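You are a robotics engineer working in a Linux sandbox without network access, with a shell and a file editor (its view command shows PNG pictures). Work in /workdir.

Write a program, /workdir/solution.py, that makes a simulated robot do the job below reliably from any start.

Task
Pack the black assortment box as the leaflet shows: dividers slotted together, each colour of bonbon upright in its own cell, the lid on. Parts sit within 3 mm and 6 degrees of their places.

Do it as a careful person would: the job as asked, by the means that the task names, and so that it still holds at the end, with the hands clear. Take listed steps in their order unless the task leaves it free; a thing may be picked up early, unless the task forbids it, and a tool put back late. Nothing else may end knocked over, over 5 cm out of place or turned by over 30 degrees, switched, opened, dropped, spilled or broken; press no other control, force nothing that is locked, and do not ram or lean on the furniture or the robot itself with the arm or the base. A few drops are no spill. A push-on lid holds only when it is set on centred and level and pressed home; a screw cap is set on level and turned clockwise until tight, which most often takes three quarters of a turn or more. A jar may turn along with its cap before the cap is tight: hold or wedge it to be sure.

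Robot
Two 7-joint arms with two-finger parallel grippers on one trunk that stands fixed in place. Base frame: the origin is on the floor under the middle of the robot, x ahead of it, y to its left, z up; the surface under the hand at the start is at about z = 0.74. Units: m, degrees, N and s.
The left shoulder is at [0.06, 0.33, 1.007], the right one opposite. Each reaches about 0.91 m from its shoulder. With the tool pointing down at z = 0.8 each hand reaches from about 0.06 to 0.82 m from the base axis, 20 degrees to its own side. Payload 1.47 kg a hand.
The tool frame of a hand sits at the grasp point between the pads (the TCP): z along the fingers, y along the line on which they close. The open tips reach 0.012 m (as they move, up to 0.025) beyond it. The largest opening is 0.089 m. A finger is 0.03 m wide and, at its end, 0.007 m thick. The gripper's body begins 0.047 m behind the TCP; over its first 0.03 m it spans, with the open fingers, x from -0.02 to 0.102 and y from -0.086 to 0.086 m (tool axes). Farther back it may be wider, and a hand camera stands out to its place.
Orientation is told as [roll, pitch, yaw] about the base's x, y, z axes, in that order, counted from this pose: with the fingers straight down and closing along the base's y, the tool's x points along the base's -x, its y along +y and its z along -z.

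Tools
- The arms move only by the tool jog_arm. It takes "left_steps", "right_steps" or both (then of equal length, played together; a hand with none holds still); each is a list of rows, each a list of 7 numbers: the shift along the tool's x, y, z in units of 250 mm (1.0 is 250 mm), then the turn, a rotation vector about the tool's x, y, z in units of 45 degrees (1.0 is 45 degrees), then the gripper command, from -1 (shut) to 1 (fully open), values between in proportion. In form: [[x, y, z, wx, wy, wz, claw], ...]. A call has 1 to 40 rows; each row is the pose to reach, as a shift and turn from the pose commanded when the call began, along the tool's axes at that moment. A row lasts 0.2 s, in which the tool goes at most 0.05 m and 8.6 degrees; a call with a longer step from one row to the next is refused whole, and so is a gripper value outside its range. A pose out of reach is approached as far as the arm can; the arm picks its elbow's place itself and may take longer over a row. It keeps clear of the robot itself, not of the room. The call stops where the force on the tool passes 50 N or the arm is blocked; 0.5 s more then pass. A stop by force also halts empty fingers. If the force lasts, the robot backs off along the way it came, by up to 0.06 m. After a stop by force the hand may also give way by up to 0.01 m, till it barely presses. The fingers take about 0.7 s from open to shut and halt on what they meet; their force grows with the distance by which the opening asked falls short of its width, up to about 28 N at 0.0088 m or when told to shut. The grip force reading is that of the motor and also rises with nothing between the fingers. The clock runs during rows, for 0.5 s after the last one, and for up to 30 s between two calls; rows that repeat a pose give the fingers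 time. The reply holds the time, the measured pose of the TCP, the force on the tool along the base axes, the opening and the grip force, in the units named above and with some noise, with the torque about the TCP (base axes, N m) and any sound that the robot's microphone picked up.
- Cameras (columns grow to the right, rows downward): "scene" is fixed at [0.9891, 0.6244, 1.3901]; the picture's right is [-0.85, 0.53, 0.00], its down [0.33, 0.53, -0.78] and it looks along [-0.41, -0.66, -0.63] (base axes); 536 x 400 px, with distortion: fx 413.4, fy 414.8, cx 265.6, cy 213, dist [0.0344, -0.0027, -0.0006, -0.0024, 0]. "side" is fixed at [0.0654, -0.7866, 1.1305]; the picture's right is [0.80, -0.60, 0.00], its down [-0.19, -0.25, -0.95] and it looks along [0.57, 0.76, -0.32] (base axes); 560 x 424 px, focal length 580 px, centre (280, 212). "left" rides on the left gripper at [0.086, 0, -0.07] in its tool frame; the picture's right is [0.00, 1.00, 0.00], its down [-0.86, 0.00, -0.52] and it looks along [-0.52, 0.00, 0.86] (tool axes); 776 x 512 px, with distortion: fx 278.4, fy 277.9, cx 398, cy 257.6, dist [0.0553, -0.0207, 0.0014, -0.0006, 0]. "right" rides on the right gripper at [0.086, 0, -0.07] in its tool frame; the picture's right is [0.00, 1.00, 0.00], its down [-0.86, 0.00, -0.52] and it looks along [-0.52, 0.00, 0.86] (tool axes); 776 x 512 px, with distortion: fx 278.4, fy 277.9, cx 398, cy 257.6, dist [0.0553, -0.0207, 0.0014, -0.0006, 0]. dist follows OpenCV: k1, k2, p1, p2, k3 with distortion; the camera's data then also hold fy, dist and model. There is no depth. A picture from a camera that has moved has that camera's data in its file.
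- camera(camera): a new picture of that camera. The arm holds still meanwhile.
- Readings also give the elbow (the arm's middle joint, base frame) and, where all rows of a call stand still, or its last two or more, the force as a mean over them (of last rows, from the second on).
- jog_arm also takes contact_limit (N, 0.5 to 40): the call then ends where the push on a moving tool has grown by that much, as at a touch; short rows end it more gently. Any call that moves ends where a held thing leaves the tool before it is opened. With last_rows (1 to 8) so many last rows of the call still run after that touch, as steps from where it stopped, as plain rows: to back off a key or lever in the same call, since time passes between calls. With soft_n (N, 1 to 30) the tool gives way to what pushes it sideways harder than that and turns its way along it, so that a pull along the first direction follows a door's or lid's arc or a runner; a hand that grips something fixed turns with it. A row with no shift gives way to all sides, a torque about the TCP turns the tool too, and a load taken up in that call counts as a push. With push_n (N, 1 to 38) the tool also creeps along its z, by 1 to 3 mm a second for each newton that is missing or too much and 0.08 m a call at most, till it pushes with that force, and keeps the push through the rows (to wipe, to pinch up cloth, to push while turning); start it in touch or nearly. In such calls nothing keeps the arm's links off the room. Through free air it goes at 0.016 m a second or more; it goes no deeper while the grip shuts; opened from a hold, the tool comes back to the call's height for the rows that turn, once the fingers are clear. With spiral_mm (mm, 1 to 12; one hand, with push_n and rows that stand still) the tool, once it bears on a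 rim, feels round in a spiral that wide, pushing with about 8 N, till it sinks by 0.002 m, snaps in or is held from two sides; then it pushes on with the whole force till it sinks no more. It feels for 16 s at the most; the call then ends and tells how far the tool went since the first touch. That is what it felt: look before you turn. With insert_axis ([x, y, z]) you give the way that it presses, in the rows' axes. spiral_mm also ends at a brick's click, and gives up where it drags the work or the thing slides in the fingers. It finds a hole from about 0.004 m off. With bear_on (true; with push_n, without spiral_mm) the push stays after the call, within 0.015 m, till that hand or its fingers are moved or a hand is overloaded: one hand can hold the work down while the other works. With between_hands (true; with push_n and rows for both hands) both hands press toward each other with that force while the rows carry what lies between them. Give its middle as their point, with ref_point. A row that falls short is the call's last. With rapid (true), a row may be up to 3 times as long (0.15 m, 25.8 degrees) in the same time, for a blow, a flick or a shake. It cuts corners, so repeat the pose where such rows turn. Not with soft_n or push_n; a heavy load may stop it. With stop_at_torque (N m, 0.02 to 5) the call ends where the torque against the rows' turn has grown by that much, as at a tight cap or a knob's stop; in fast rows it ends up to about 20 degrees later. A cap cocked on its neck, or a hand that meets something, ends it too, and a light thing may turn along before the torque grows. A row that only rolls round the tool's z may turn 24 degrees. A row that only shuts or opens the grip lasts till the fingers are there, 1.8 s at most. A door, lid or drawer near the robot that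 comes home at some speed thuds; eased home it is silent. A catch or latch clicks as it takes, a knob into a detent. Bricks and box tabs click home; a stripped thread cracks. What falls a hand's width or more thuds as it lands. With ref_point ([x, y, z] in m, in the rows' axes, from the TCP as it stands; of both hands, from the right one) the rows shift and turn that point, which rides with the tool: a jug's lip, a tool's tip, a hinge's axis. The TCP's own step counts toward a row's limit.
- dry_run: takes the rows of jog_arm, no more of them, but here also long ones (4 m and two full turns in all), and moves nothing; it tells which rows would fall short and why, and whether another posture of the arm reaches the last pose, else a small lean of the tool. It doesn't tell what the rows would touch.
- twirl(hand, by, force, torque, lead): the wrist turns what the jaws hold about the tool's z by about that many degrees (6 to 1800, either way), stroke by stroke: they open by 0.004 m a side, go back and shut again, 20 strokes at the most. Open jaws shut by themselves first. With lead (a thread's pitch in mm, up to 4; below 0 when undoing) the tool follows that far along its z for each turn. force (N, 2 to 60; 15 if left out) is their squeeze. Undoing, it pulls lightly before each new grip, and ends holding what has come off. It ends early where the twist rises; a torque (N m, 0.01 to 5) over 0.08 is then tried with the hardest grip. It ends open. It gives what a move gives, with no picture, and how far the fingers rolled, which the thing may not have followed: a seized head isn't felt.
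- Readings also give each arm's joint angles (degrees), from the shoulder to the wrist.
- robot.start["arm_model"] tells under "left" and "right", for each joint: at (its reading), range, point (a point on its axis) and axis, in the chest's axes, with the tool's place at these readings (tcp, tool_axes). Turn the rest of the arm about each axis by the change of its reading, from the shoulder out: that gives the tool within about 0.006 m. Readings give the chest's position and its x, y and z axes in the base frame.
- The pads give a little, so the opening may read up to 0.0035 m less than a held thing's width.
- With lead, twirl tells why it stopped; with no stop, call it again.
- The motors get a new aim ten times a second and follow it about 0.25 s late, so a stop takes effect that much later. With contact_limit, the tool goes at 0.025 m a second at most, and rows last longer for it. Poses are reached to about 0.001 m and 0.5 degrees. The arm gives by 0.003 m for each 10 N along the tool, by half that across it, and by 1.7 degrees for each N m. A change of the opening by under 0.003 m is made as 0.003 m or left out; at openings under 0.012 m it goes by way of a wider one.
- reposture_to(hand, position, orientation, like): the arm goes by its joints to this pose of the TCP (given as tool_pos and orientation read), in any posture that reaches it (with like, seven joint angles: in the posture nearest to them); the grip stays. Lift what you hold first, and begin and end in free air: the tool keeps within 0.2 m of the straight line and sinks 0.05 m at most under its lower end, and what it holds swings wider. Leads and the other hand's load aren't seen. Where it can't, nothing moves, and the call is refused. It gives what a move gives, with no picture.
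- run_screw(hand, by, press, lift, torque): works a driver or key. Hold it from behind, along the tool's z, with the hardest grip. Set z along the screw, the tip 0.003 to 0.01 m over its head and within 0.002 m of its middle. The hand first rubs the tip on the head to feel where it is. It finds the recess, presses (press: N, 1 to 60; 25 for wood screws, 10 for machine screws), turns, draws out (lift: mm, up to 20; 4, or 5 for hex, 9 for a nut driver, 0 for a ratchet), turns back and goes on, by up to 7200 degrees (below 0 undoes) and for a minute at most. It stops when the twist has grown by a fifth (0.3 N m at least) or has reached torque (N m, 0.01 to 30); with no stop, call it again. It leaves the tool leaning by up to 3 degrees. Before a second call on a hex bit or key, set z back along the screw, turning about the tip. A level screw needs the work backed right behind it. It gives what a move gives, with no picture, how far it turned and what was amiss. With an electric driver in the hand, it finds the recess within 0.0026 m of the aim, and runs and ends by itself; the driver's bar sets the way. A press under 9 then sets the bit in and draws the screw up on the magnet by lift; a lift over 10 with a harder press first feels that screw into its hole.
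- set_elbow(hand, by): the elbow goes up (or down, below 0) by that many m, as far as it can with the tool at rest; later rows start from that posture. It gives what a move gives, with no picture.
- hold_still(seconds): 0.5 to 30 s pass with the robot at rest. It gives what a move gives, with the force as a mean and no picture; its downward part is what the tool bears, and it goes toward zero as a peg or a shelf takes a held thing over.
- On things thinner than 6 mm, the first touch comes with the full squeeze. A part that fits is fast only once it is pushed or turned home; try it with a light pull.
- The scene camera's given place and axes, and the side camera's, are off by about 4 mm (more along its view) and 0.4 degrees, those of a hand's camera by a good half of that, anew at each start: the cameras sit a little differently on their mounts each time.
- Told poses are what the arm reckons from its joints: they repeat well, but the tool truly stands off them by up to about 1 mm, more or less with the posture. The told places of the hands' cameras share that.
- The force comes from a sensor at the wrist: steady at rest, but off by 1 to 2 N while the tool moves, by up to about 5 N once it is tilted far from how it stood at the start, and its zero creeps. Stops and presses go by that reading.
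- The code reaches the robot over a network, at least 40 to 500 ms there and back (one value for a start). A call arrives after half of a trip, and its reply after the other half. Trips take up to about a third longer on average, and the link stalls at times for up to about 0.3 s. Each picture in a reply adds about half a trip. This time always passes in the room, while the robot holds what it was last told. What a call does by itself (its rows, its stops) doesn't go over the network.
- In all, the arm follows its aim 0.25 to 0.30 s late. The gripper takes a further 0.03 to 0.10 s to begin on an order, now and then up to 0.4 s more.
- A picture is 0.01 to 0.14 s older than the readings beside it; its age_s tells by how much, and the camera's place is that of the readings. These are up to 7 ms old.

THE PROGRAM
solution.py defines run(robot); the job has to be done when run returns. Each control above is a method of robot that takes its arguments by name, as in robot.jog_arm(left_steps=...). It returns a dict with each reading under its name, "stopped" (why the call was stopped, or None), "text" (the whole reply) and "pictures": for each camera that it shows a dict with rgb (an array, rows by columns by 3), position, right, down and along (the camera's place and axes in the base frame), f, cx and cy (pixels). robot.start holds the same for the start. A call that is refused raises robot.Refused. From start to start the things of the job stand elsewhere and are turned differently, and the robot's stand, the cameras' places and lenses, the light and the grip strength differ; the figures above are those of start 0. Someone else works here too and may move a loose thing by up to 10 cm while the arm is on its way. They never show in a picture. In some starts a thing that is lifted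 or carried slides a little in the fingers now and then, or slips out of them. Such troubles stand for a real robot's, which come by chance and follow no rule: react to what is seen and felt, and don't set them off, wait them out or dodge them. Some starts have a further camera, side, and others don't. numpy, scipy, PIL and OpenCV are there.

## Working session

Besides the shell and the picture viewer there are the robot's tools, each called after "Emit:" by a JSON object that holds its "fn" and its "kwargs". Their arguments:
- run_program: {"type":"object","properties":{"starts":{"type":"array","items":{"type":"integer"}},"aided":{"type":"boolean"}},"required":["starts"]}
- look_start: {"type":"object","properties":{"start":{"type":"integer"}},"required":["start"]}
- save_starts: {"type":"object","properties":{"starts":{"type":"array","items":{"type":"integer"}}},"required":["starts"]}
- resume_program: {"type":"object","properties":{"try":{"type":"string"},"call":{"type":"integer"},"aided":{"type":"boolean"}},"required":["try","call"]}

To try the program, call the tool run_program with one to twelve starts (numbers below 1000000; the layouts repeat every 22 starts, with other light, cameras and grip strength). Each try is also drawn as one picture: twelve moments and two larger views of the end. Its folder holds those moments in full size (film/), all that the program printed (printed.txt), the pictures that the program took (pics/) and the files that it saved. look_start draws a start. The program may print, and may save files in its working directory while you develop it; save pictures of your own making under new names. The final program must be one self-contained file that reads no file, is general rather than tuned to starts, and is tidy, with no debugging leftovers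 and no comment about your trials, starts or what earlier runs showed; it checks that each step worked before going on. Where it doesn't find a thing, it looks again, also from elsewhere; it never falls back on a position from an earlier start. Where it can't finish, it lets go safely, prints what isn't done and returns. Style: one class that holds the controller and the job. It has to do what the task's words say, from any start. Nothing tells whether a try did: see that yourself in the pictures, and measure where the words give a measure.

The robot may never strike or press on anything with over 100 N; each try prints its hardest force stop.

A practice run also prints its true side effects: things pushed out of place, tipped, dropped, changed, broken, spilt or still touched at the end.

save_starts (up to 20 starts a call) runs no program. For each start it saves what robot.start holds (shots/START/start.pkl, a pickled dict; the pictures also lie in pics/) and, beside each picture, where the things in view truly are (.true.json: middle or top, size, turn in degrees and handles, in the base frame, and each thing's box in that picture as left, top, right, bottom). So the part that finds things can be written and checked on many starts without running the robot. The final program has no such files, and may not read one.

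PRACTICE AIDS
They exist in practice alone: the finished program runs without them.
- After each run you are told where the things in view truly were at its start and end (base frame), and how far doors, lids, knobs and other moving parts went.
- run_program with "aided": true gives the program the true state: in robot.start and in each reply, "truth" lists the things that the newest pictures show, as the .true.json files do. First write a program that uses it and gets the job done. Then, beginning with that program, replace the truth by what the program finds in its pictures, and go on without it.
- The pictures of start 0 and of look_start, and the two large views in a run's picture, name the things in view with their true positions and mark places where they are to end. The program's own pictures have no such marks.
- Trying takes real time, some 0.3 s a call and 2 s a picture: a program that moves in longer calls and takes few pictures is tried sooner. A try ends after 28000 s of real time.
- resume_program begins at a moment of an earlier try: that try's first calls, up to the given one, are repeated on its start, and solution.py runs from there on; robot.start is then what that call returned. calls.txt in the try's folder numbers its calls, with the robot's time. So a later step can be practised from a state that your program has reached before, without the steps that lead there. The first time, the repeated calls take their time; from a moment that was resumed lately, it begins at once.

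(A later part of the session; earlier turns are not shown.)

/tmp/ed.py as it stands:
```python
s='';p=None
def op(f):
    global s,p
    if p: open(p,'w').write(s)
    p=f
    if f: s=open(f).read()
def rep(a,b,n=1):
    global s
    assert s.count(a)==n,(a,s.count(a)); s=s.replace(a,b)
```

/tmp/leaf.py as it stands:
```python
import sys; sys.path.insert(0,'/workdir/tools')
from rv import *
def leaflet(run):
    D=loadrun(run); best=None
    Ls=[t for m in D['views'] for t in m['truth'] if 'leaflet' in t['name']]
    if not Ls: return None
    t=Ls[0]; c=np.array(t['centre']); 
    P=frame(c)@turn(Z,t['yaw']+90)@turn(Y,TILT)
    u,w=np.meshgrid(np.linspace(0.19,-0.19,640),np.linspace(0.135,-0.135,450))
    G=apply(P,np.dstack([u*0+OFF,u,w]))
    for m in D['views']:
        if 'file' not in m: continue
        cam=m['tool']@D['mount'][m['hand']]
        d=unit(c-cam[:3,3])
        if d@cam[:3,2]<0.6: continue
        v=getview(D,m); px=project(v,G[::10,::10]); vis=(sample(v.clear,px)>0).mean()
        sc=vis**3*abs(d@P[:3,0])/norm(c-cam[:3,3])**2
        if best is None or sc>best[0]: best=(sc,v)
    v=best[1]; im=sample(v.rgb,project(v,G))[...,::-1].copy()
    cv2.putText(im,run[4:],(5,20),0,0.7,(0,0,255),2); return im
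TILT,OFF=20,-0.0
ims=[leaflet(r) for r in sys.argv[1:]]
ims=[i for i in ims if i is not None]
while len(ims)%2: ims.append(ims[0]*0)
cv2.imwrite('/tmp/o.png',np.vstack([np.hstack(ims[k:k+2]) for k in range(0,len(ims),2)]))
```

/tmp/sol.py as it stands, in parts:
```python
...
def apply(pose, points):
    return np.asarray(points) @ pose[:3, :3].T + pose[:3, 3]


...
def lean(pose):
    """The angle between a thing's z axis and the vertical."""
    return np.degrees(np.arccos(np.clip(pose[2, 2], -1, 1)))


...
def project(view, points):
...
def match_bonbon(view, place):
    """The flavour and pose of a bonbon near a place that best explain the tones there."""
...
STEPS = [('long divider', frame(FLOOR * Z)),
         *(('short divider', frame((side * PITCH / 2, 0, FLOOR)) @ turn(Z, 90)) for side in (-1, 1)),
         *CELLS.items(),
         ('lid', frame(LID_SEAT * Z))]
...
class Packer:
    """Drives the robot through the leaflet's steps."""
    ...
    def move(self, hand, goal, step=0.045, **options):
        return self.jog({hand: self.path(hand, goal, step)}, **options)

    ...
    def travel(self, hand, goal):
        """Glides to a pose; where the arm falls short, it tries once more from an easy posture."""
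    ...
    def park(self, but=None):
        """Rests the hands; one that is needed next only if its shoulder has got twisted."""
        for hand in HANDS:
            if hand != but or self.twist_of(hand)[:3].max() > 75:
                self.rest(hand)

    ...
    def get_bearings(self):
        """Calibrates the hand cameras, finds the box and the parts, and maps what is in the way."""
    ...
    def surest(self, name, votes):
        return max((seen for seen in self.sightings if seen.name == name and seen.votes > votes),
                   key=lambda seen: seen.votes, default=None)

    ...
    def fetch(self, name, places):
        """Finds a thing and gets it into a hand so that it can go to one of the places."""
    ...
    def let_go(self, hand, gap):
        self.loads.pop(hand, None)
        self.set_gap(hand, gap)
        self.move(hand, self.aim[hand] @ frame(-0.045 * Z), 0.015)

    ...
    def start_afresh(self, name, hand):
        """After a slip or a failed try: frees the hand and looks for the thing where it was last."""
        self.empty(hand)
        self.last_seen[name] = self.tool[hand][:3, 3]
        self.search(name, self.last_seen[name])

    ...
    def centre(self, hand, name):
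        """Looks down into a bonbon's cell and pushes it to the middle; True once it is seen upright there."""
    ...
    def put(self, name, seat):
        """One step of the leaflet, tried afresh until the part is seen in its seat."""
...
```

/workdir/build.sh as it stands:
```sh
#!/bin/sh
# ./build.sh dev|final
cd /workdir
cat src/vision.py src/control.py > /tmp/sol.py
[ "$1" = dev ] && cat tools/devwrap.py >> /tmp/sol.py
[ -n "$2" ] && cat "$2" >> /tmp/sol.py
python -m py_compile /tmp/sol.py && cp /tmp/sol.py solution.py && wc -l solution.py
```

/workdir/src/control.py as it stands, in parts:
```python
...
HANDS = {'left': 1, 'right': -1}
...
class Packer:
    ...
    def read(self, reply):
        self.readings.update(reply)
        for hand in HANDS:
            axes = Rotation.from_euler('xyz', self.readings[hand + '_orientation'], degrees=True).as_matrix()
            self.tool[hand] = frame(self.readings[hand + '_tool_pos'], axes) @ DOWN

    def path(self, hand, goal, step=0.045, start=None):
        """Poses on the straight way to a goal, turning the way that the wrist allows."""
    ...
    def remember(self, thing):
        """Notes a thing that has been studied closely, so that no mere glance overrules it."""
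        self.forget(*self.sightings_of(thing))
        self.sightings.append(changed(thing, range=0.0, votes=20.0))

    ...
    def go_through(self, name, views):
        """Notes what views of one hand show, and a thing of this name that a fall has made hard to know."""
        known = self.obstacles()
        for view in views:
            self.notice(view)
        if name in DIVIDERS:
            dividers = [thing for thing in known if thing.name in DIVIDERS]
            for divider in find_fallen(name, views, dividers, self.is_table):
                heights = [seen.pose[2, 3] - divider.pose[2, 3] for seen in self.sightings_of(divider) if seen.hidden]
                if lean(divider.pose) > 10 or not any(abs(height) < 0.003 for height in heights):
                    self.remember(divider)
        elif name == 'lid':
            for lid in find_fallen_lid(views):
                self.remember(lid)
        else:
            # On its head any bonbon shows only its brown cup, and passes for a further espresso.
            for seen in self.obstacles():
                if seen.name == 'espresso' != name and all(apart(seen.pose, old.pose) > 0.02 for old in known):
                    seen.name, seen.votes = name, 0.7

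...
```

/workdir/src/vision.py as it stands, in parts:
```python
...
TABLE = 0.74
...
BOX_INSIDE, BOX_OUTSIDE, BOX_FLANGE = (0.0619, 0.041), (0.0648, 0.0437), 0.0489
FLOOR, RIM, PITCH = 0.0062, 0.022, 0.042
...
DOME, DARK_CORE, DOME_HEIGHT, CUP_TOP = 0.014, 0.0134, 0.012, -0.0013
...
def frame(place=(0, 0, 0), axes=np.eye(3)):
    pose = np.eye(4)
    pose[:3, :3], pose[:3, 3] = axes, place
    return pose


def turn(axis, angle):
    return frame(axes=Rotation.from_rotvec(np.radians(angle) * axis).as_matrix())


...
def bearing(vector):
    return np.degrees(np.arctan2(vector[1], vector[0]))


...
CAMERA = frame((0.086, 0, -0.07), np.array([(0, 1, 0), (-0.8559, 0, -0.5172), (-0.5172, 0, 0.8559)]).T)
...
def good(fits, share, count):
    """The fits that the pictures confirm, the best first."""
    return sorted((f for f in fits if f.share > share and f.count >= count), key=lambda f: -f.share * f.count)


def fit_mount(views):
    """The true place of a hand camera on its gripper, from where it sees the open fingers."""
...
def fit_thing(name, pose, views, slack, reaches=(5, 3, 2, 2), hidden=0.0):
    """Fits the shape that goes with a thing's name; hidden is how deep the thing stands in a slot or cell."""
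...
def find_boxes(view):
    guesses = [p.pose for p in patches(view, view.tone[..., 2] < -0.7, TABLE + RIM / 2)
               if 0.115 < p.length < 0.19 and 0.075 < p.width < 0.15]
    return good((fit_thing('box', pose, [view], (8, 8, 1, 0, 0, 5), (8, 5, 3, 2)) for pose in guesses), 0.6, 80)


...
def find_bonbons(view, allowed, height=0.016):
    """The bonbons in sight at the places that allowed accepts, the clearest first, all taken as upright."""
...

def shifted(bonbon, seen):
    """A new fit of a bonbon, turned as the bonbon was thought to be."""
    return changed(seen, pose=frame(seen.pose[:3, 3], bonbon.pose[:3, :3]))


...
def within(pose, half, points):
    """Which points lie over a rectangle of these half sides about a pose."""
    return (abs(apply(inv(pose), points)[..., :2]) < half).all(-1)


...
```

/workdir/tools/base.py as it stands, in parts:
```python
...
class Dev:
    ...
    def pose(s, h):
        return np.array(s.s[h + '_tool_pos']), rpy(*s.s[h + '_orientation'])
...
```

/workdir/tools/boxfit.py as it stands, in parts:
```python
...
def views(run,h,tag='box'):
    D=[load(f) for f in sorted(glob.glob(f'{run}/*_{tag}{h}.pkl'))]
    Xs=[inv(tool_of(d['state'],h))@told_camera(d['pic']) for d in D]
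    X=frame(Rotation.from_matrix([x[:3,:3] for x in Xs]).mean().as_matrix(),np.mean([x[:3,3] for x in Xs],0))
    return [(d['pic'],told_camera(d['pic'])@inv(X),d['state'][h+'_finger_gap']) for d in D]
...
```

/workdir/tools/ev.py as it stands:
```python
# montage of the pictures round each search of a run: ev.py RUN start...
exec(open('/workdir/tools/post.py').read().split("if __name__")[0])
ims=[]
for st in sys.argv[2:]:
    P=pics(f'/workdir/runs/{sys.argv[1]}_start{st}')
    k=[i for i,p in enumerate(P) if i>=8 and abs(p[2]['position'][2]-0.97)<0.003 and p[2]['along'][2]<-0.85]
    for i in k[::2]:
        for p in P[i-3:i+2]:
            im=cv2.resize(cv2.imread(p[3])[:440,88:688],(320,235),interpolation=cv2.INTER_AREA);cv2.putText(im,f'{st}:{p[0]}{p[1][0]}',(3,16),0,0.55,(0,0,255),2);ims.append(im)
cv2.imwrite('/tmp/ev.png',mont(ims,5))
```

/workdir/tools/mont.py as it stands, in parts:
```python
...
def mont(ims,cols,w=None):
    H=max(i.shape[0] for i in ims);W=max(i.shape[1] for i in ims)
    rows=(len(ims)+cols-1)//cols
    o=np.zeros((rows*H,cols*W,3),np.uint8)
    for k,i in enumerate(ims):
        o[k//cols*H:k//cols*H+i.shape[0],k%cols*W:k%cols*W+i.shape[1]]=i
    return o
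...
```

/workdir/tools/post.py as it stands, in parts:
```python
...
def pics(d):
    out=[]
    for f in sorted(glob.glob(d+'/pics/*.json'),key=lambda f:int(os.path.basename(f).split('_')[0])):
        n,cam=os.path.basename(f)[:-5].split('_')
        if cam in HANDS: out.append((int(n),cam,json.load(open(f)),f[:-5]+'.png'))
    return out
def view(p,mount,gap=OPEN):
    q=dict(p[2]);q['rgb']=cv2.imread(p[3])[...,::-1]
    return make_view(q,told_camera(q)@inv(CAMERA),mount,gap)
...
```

```bash
cd /workdir && python3 - <<'E'
exec(open('tools/ed.py').read())
op('src/vision.py')
rep('''def shifted(bonbon, seen):''','''def find_perched(name, views, box):
    """The bonbon that has come to rest on the box's rim or on the dividers; it takes two views."""
    height, half = RIM + DOME_HEIGHT, np.add(BOX_OUTSIDE, 0.01)
    fits = [fit_thing(name, found.pose, views, (4, 4, 6, 0, 0, 0), (6, 4, 3, 2, 2)) for view in views
            for found in find_bonbons(view, lambda points: within(box, half, points), height) if found.name == name]
    return [found for found in good(fits, 0.5, 30) if found.pose[2, 3] > TABLE + height - 0.006][:1]


def shifted(bonbon, seen):''')
op('src/control.py')
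rep('''        else:
            # On its head any bonbon''','''        else:
            for bonbon in find_perched(name, views, self.box):
                self.remember(bonbon)
            # On its head any bonbon''')
op(None)
E
cat > /tmp/r169b.py <<'E'
exec(open('/workdir/tools/post.py').read().split("if __name__")[0])
import time
from multiprocessing import Pool
def one(d):
    out=[]
    P=pics(d)
    mount={h:fit_mount([view(p,CAMERA) for p in P[:8] if p[1]==h]) for h in HANDS}
    box=good((b for p in P[:8] for b in find_boxes(view(p,mount[p[1]]))),0,0)
    box=frame((*box[0].pose[:2,3],TABLE))@turn(Z,bearing(box[0].pose[:,0])%180-180)
    k=[i for i,p in enumerate(P) if i>=8 and abs(p[2]['position'][2]-0.97)<0.003 and p[2]['along'][2]<-0.85]
    groups=[[P[i],P[i+1]] for i in k[::2] if i+1<len(P)]
    if d.endswith('169'):
        groups+=[[p for p in P if p[0] in g] for g in [(134,137,140),(135,138,141),(146,149,153),(147,150,154),(158,162,165),(159,163,166)]]
    # pairs of views over the packed box
    over=[p for p in P[8:] if abs(p[2]['position'][2]-0.92)<0.003]
    for h in HANDS:
        o=[p for p in over if p[1]==h]
    for g in groups:
        vs=[view(p,mount[p[1]],0.044) for p in g]
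        height, half = RIM + DOME_HEIGHT, np.add(BOX_OUTSIDE, 0.01)
        t=time.time()
        c=[f for v in vs for f in find_bonbons(v,lambda pts:within(box,half,pts),height)]
        t=time.time()-t
        fits=[fit_thing(f.name,f.pose,vs,(4,4,6,0,0,0),(6,4,3,2,2)) for f in c]
        s=' '.join('%s%s(z%.3f s%.2f n%d)'%('*' if f.share>0.5 and f.count>=30 and f.pose[2,3]>TABLE+height-0.006 else '',f.name[:3],f.pose[2,3],f.share,f.count) for f in fits)
        if s: out.append(f'{os.path.basename(d)} {[p[0] for p in g]} {t:.1f}s {s}')
    return out
if __name__=='__main__':
    ds=sorted(d for r in ('047','051','053','054') for d in glob.glob(f'/workdir/runs/{r}_*'))
    with Pool(4) as p:
        for o in p.map(one,ds):
            for l in o: print(l)
E
nproc; time python3 /tmp/r169b.py
```

```text
2
051_start141 [219, 221] 3.2s coc(z0.762 s0.60 n61)
051_start141 [223, 225] 3.3s coc(z0.762 s0.62 n63)
051_start142 [133, 135] 2.9s lem(z0.759 s0.79 n63) lim(z0.760 s0.76 n63)
053_start147 [221, 223] 1.9s lem(z0.759 s0.72 n67) lim(z0.766 s0.64 n47) *che(z0.768 s0.64 n30)
053_start149 [207, 209] 4.7s coc(z0.761 s0.70 n73)
053_start149 [239, 241] 1.6s apr(z0.761 s0.92 n66) lem(z0.761 s0.90 n63) coc(z0.761 s0.76 n68) apr(z0.761 s0.93 n67) lim(z0.761 s0.70 n54)
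054_start155 [132, 134] 2.5s lem(z0.761 s0.82 n59)
054_start169 [115, 117] 0.5s *che(z0.774 s0.77 n59) *che(z0.774 s0.75 n58)
054_start169 [128, 130] 0.4s *che(z0.773 s0.75 n56) *che(z0.773 s0.75 n56)
054_start169 [134, 137, 140] 0.5s *che(z0.776 s0.70 n68)
054_start169 [135, 138, 141] 0.5s *che(z0.774 s0.56 n80) coc(z0.777 s0.13 n15) *che(z0.774 s0.56 n80) *che(z0.774 s0.56 n80)
054_start169 [146, 149, 153] 0.5s *che(z0.776 s0.75 n84) coc(z0.778 s0.12 n14) *che(z0.776 s0.75 n84) coc(z0.773 s0.21 n22)
054_start169 [147, 150, 154] 0.6s *che(z0.775 s0.75 n60) *che(z0.775 s0.75 n60)
054_start169 [159, 163, 166] 0.2s *che(z0.775 s0.54 n54)
real	1m29.353s
user	2m45.321s
sys	0m4.037s
```

```bash
cd /workdir && python3 - <<'E'
exec(open('tools/ed.py').read())
op('src/vision.py')
rep('''good(fits, 0.5, 30) if found.pose[2, 3] > TABLE + height - 0.006][:1]''','''good(fits, 0.5, 45) if found.pose[2, 3] > TABLE + height - 0.004][:1]''')
op(None)
E
./build.sh final && awk 'length>120' solution.py | wc -l && python3 -c "import solution" && diff tools/final_054.py solution.py; cp solution.py tools/final_055.py; python3 tools/ev.py 054 155 157 164 165 166 169
```

```text
1533 solution.py
0
555a556,563
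> def find_perched(name, views, box):
>     """The bonbon that has come to rest on the box's rim or on the dividers; it takes two views."""
>     height, half = RIM + DOME_HEIGHT, np.add(BOX_OUTSIDE, 0.01)
>     fits = [fit_thing(name, found.pose, views, (4, 4, 6, 0, 0, 0), (6, 4, 3, 2, 2)) for view in views
>             for found in find_bonbons(view, lambda points: within(box, half, points), height) if found.name == name]
>     return [found for found in good(fits, 0.5, 45) if found.pose[2, 3] > TABLE + height - 0.004][:1]
> 
> 
1072a1081,1082
>             for bonbon in find_perched(name, views, self.box):
>                 self.remember(bonbon)
```

View /tmp/ev.png

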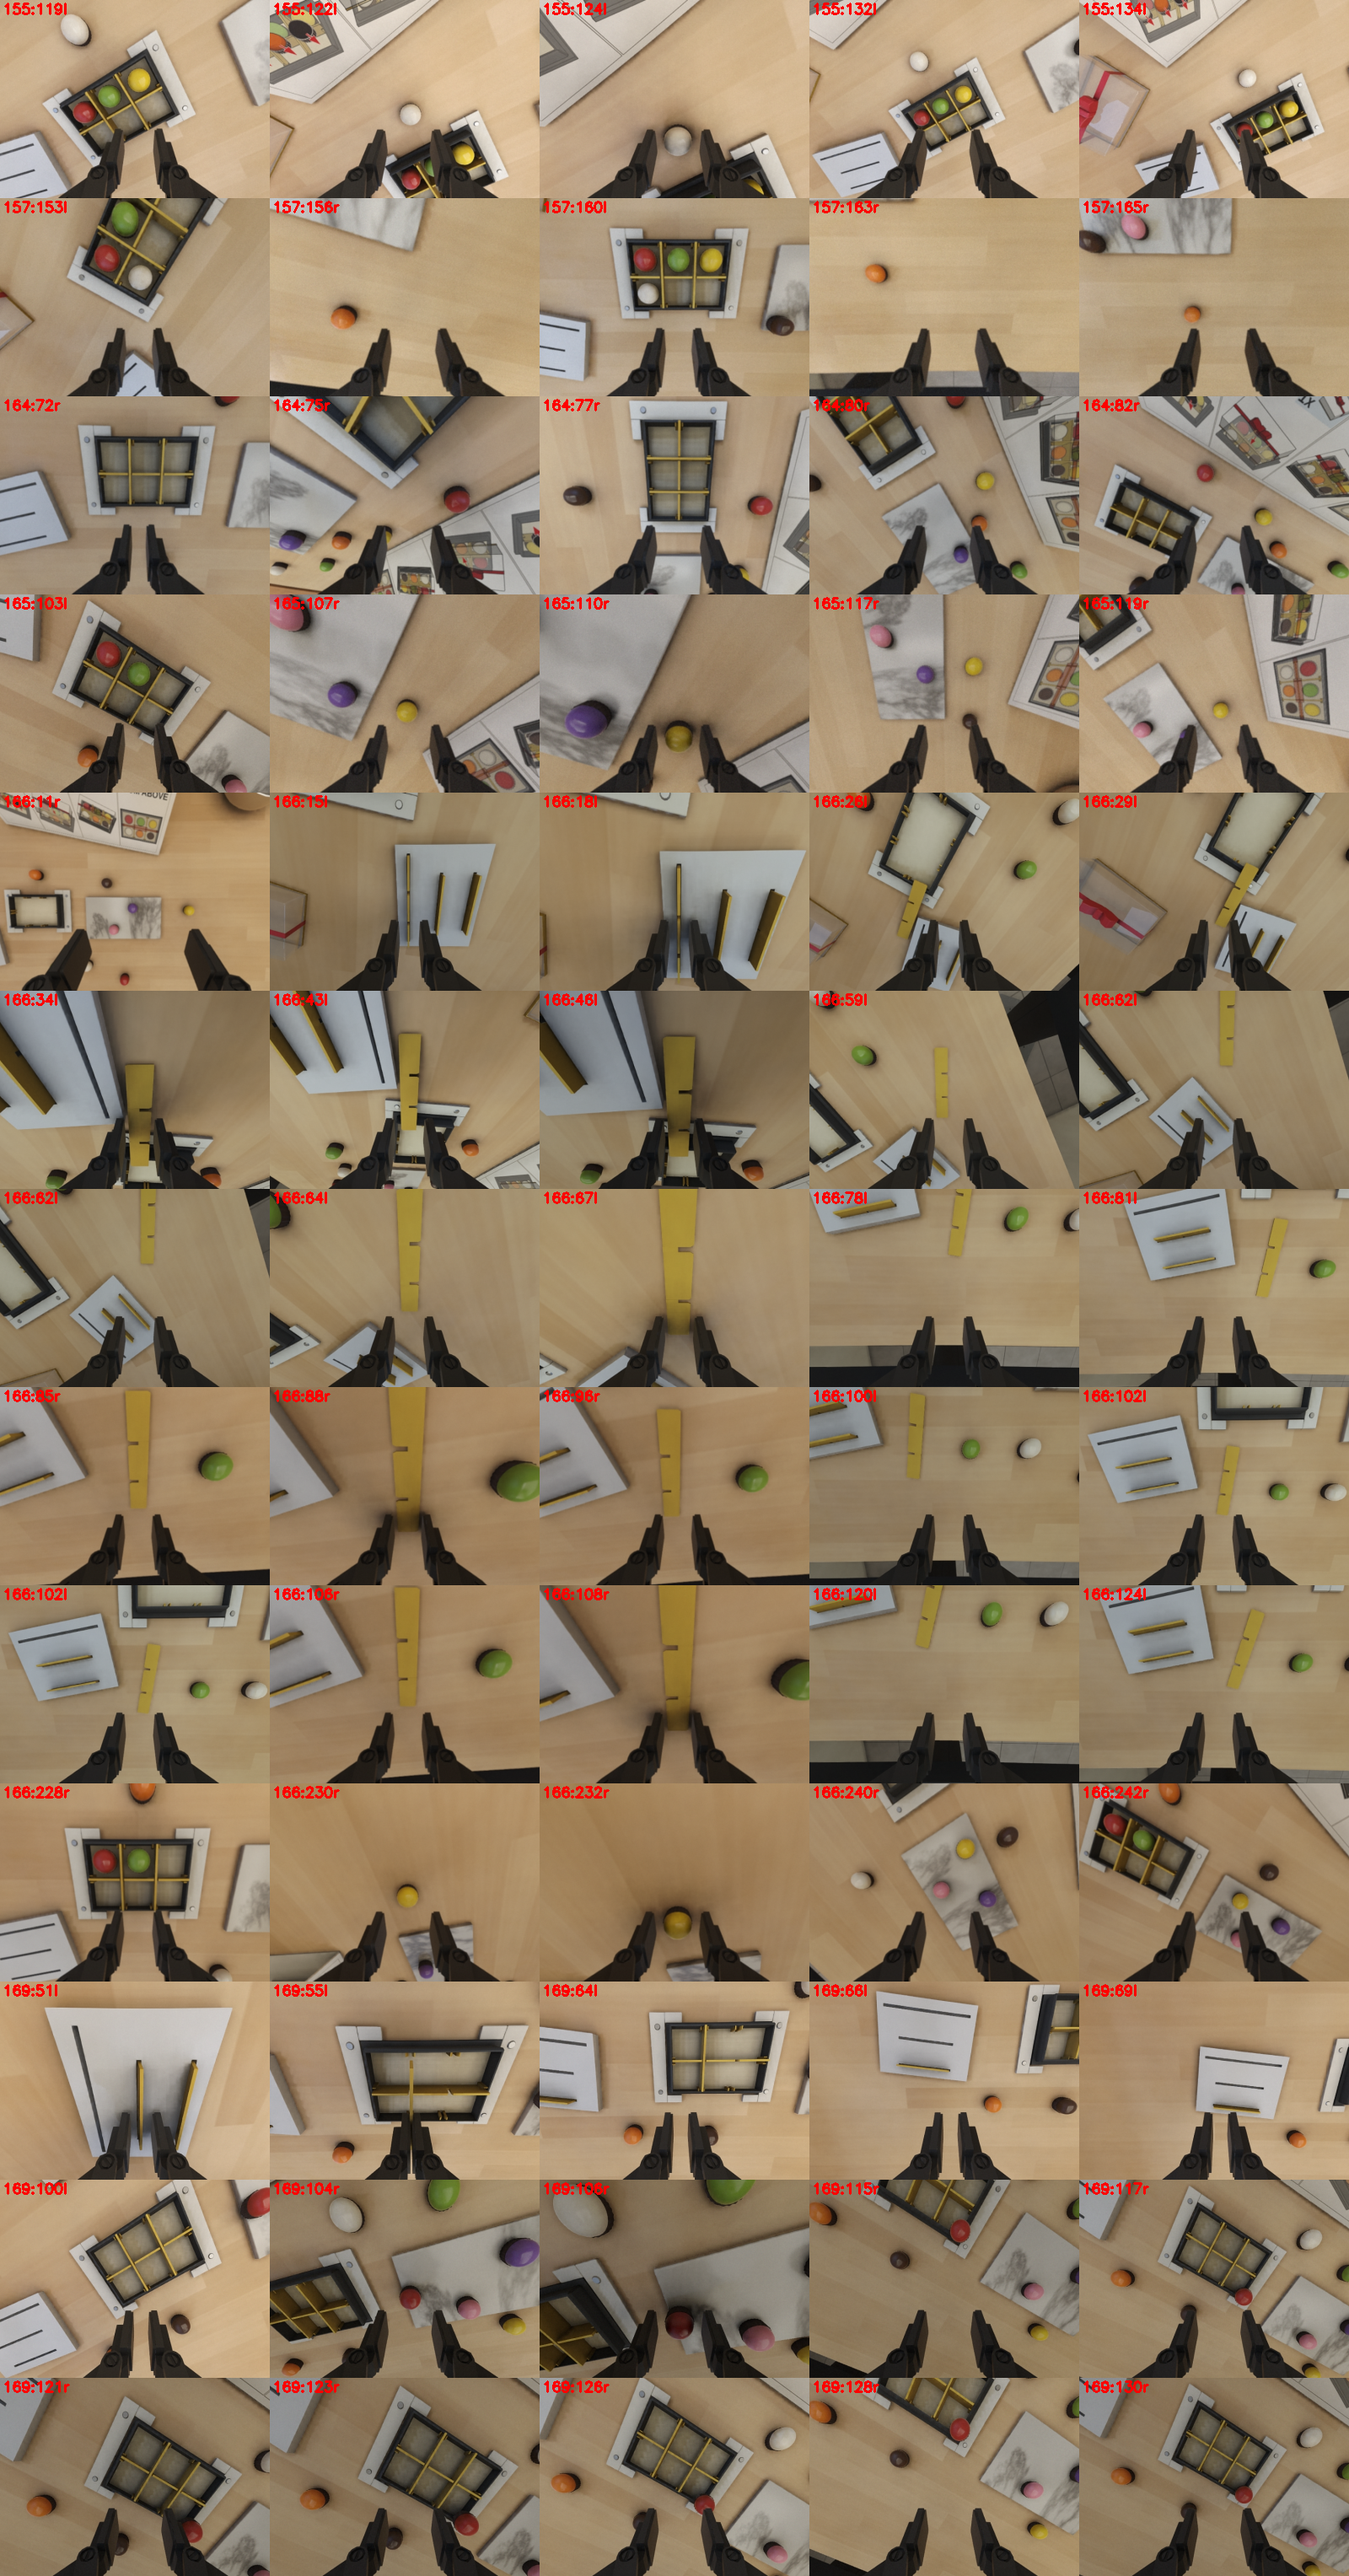

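Emit:
{"fn": "run_program", "kwargs": {"starts": [169]}}

```text
start 169: the program ran to its end; ended at 363 s after 185 calls; force stops 0; side effects: none; picture: runs/055_start169/film.png
truly, at the start (base frame, m): long divider middle [0.685, 0.196, 0.755], turned -97.0 degrees; short divider middle [0.606, 0.206, 0.755], turned -97.0 degrees; short divider middle [0.645, 0.201, 0.755], turned -97.0 degrees; lemon bonbon middle [0.545, -0.326, 0.753], turned -24.0 degrees; espresso bonbon middle [0.534, -0.038, 0.753], turned 66.0 degrees; cherry bonbon middle [0.639, -0.184, 0.761], turned 98.0 degrees; apricot bonbon middle [0.537, 0.088, 0.753], turned -147.0 degrees; coconut bonbon middle [0.743, -0.147, 0.753], turned 119.0 degrees; lime bonbon middle [0.738, -0.242, 0.753], turned -64.0 degrees; clear gift lid middle [0.863, 0.163, 0.766], turned -101.0 degrees; rose bonbon middle [0.602, -0.258, 0.761], turned -90.0 degrees; divider holder middle [0.645, 0.201, 0.746], turned -97.0 degrees; marble slab middle [0.633, -0.285, 0.744], turned -90.0 degrees; blueberry bonbon middle [0.664, -0.312, 0.761], turned -90.0 degrees; assortment box middle [0.653, -0.04, 0.751], turned -90.0 degrees
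truly, at the end (base frame, m): long divider middle [0.654, -0.039, 0.757], turned -90.0 degrees; short divider middle [0.654, -0.06, 0.757], turned 0.0 degrees; short divider middle [0.654, -0.018, 0.757], turned 0.0 degrees; lemon bonbon middle [0.675, -0.082, 0.759], turned 62.0 degrees; espresso bonbon middle [0.633, -0.081, 0.759], turned 130.0 degrees; cherry bonbon middle [0.675, 0.003, 0.759], turned 126.0 degrees; apricot bonbon middle [0.632, -0.04, 0.759], turned -82.0 degrees; coconut bonbon middle [0.632, 0.002, 0.759], turned -84.0 degrees; lime bonbon middle [0.676, -0.039, 0.759], turned 83.0 degrees; clear gift lid middle [0.653, -0.039, 0.772], turned -90.0 degrees; rose bonbon middle [0.602, -0.258, 0.761], turned -90.0 degrees; marble slab middle [0.633, -0.285, 0.744], turned -90.0 degrees; blueberry bonbon middle [0.664, -0.312, 0.761], turned -90.0 degrees; divider holder middle [0.647, 0.201, 0.746], turned -98.0 degrees
```

```bash
cd /workdir && python3 tools/post.py 055; python3 tools/ev.py 055 169; python3 tools/leafshift.py 055
```

```text
055_start169 searches [(194, 'l', [0.65, 0.14]), (197, 'l', [0.72, 0.21])]
     199 che[-0.3 0.5] lim[1.0 0.6] lem[0.1 -0.4] coc[-0.9 -0.4] apr[-1.2 -0.4] esp[0.1 -0.1]
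055_start169 leaflet shift mm:  0.3  0.3  0.3  0.3  0.3  0.3  0.4  0.3  0.3  0.3  0.1 ['257s', '321s', '363s']
```

View /tmp/ev.png

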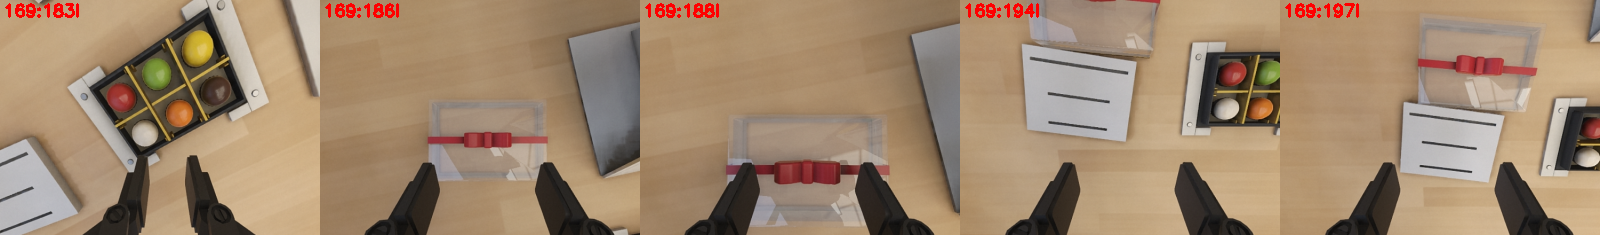

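```bash
cd /workdir && cat build.sh; cat tools/x_drop.py | head -60; sed -n 84,94p runs/054_start169/calls.txt; head -3 runs/054_start169/calls.txt; ls runs/054_start169/film
```

```text
#!/bin/sh
# ./build.sh dev|final
cd /workdir
cat src/vision.py src/control.py > /tmp/sol.py
[ "$1" = dev ] && cat tools/devwrap.py >> /tmp/sol.py
[ -n "$2" ] && cat "$2" >> /tmp/sol.py
python -m py_compile /tmp/sol.py && cp /tmp/sol.py solution.py && wc -l solution.py
def which(robot, key):
    t = robot.start if 't' in robot.start else robot.hold_still(seconds=0.5); best = None
    for d in _gl.glob('/workdir/runs/035_start*'):
        nm = d.split('/')[-1]
        call = int([l for l in open(f'{d}/log.txt') if key in l][0].split()[-1])
        tt = float([l for l in open(f'{d}/calls.txt') if l.startswith(f'{call} ')][0].split()[1])
        p = _pk.load(open(d + '/views.pkl', 'rb'))['states'][call]['box'][:2, 3]
        if best is None or abs(tt - t['t']) < best[0]: best = (abs(tt - t['t']), nm, call)
    L(best)
    s = revive(robot, best[1], best[2]); s.bad_grips = []
    return s, np.random.default_rng(int(t['t']) + SEED)
def run(robot):
    try:
        s, rnd = which(robot, 'PUT cherry')
        for name, home in CELLS.items():
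            seat = frame((rnd.uniform(-0.06, 0.06), rnd.uniform(-0.04, 0.04), FLOOR + DOME_HEIGHT))
            load = s.fetch(name, [seat @ turn(Z, yaw) for yaw in range(0, 360, 30)])
            s.travel(load.hand, s.over(s.box, load, 0.061))
            s.let_go(load.hand, 0.044)
            s.start_afresh(name, load.hand)
            L('!! DROP', name, _r(seat[:2, 3], 1e3, 0), [(_r(apply(inv(s.box), x['centre']), 1e3, 0), x['tilt']) for x in _S.cur if name in x['name']])
            try:
                if s.surest(name, 0.6) or not s.centre(load.hand, name): s.put(name, home)
            except RuntimeError as e: L('!! FAILED', e); print(e); break
            s.done.append((name, home))
        else: s.check_cells(); s.park()
    except Exception: L('!!', _tb.format_exc()); print(_tb.format_exc()[-300:])
    dump()
SEED = 3

84 160.4 s camera
85 161.5 s jog_arm
86 163.2 s jog_arm
87 166.3 s jog_arm
88 167.7 s jog_arm
89 169.0 s jog_arm
90 171.2 s jog_arm
91 171.4 s camera
92 173.7 s jog_arm
93 173.9 s camera
94 176.8 s jog_arm
1 5.4 s jog_arm
2 5.6 s camera
3 6.0 s camera
00_0s.png
01_19s.png
02_29s.png
03_53s.png
04_72s.png
05_94s.png
06_106s.png
07_125s.png
08_152s.png
09_182s.png
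10_208s.png
11_244s.png
```

```bash
cd /workdir && cat > tools/x_rim.py <<'E'


class _Proxy:
    def __init__(self, robot):
        self._r = robot
        row = [0, 0, -0.1, 0, 0, 0, 1]
        robot.jog_arm(left_steps=[row] * 5, right_steps=[row] * 5)
        start = dict(robot.hold_still(seconds=0.5))
        start['pictures'] = {h: robot.camera(camera=h)['pictures'][h] for h in HANDS}
        self.start = start
    def __getattr__(self, k): return getattr(self._r, k)

def run(robot):
    s = Packer(_Proxy(robot))
    s.get_bearings()
    s.done = list(STEPS[:3])
    print('known before', s.surest('cherry', 0.0))
    s.start_afresh('cherry', 'right')
    c = s.surest('cherry', 0.6)
    print('after search', c and c.pose[:3, 3].round(4))
    spots = {'lime': (0.0635, 0.0425), 'lemon': (-0.0635, -0.0425), 'coconut': (0.021, -0.0445), 'apricot': (0.0645, -0.002),
             'espresso': (0.0635, -0.0425)}
    for name, home in STEPS[3:]:
        if name in spots:
            seat = frame((*spots[name], RIM + DOME_HEIGHT))
            load = s.fetch(name, [seat @ turn(Z, yaw) for yaw in range(0, 360, 30)])
            s.travel(load.hand, s.over(s.box, load, 0.025))
            s.move(load.hand, s.over(s.box, load, 0.001), 0.003, contact_limit=2)
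            s.let_go(load.hand, 0.044)
            s.start_afresh(name, load.hand)
            c = s.surest(name, 0.6)
            print(name, 'left at', spots[name], 'seen', c and apply(inv(s.box), c.pose[:3, 3]).round(4), s.readings['t'])
            if c or not s.centre(load.hand, name): s.put(name, home)
        else:
            s.put(name, home)
        s.done.append((name, home))
        print(name, 'done', s.readings['t'])
    s.park()
E
./build.sh final tools/x_rim.py
```

```text
1571 solution.py
```

Emit:
{"fn": "resume_program", "kwargs": {"try": "054_start169", "call": 90}}

```text
start 169: the program crashed; ended at 303 s after 89 calls; force stops 0; side effects: none; picture: runs/056_start169/film.png
truly, at the start (base frame, m): long divider middle [0.685, 0.196, 0.755], turned -97.0 degrees; short divider middle [0.606, 0.206, 0.755], turned -97.0 degrees; short divider middle [0.645, 0.201, 0.755], turned -97.0 degrees; lemon bonbon middle [0.545, -0.326, 0.753], turned -24.0 degrees; espresso bonbon middle [0.534, -0.038, 0.753], turned 66.0 degrees; cherry bonbon middle [0.639, -0.184, 0.761], turned 98.0 degrees; apricot bonbon middle [0.537, 0.088, 0.753], turned -147.0 degrees; coconut bonbon middle [0.743, -0.147, 0.753], turned 119.0 degrees; lime bonbon middle [0.738, -0.242, 0.753], turned -64.0 degrees; clear gift lid middle [0.863, 0.163, 0.766], turned -101.0 degrees; rose bonbon middle [0.602, -0.258, 0.761], turned -90.0 degrees; divider holder middle [0.645, 0.201, 0.746], turned -97.0 degrees; marble slab middle [0.633, -0.285, 0.744], turned -90.0 degrees; blueberry bonbon middle [0.664, -0.312, 0.761], turned -90.0 degrees; assortment box middle [0.653, -0.04, 0.751], turned -90.0 degrees
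truly, at the end (base frame, m): long divider middle [0.654, -0.041, 0.757], turned 90.0 degrees; short divider middle [0.654, -0.063, 0.757], turned 180.0 degrees; short divider middle [0.654, -0.02, 0.757], turned 0.0 degrees; lemon bonbon middle [0.545, -0.326, 0.753], turned -24.0 degrees; espresso bonbon middle [0.534, -0.038, 0.753], turned 66.0 degrees; cherry bonbon middle [0.675, 0.001, 0.759], turned 66.0 degrees; apricot bonbon middle [0.537, 0.088, 0.753], turned -147.0 degrees; coconut bonbon middle [0.743, -0.147, 0.753], turned 119.0 degrees; lime bonbon middle [0.742, -0.076, 0.754], turned 166.0 degrees; clear gift lid middle [0.863, 0.163, 0.766], turned -101.0 degrees; blueberry bonbon middle [0.664, -0.312, 0.761], turned -90.0 degrees; marble slab middle [0.633, -0.285, 0.744], turned -90.0 degrees; rose bonbon middle [0.602, -0.258, 0.761], turned -90.0 degrees; divider holder middle [0.642, 0.202, 0.746], turned -97.0 degrees; leaflet middle [0.886, -0.184, 0.873], turned -88.0 degrees; assortment box middle [0.654, -0.041, 0.751], turned -90.0 degrees
known before None
after search [ 0.6177 -0.1013  0.7742]
cherry done 215.6
lime left at (0.0635, 0.0425) seen None 240.0
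Traceback (most recent call last):
  File "solution.py", line 1566, in run
    if c or not s.centre(load.hand, name): s.put(name, home)
                                           ~~~~~^^^^^^^^^^^^
  File "solution.py", line 1503, in put
    load = self.fetch(name, [seat @ turn(Z, yaw) for yaw in yaws])
  File "solution.py", line 1172, in fetch
    thing = self.locate(name)
  File "solution.py", line 1121, in locate
    raise RuntimeError(f'the {name} was not found')
RuntimeError: the lime was not found
```

```bash
cd /workdir && ./build.sh final >/dev/null && ls runs/056_start169/pics | grep png | tr '\n' ' '; cat > /tmp/r56.py <<'E'
exec(open('/workdir/tools/post.py').read().split("if __name__")[0])
P=pics('/workdir/runs/056_start169')
Q=pics('/workdir/runs/054_start169')
mount={h:fit_mount([view(p,CAMERA) for p in Q[:8] if p[1]==h]) for h in HANDS}
L=np.array([0.742,-0.076,0.754]);ims=[]
for p in P[-32:]:
    v=view(p,mount[p[1]],0.044)
    u,w=project(v,L[None])[0]
    if not(30<u<746 and 30<w<482): continue
    f=[(b.name,np.round(b.pose[:3,3],3),round(b.share,2),b.count) for b in find_bonbons(v,lambda q:norm(q[...,:2]-L[:2],axis=-1)<0.04)]
    m=match_bonbon(v,L)
    print(p[0],p[1],f,'|',m.flavour,round(m.dome,2),round(m.cup,2),round(lean(m.pose)))
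    im=cv2.imread(p[3]);im=cv2.getRectSubPix(im,(100,100),(float(u),float(w)));im=cv2.resize(im,(200,200),interpolation=cv2.INTER_CUBIC);cv2.putText(im,f'{p[0]}{p[1][0]}',(3,16),0,0.55,(0,0,255),2);ims.append(im)
cv2.imwrite('/tmp/ev.png',mont(ims,7))
E
python3 /tmp/r56.py
```

```text
118_left.png 119_right.png 121_left.png 122_right.png 124_left.png 125_right.png 128_left.png 129_right.png 133_right.png 135_right.png 137_right.png 140_right.png 144_right.png 150_right.png 152_right.png 154_right.png 163_right.png 166_right.png 168_right.png 170_right.png 172_right.png 174_right.png 176_right.png 179_right.png 182_left.png 183_right.png 185_left.png 186_right.png 189_left.png 190_right.png 194_left.png 195_right.png 198_left.png 199_right.png 201_left.png 202_right.png 206_left.png 207_right.png 210_left.png 211_right.png 213_left.png 214_right.png 137 right [] | coconut 0.16 1.0 26
144 right [] | coconut 0.22 0.49 26
150 right [] | coconut 0.16 0.56 26
166 right [] | espresso 0.86 0.85 0
168 right [('espresso', array([ 0.745, -0.073,  0.754]), np.float64(0.79), np.int64(26))] | espresso 0.89 0.81 0
170 right [] | espresso 0.88 0.78 0
172 right [] | espresso 0.85 0.76 0
174 right [('espresso', array([ 0.746, -0.073,  0.753]), np.float64(0.62), np.int64(20))] | espresso 0.88 0.78 0
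179 right [] | espresso 0.86 0.84 0
185 left [] | espresso 0.87 0.82 0
186 right [] | lime 0.52 0.74 88
189 left [('espresso', array([ 0.743, -0.07 ,  0.76 ]), np.float64(0.66), np.int64(27))] | espresso 0.8 0.75 0
190 right [] | lime 0.53 0.79 88
201 left [] | espresso 0.88 0.76 0
202 right [] | espresso 0.86 0.4 56
214 right [] | lime 0.67 0.57 26
```

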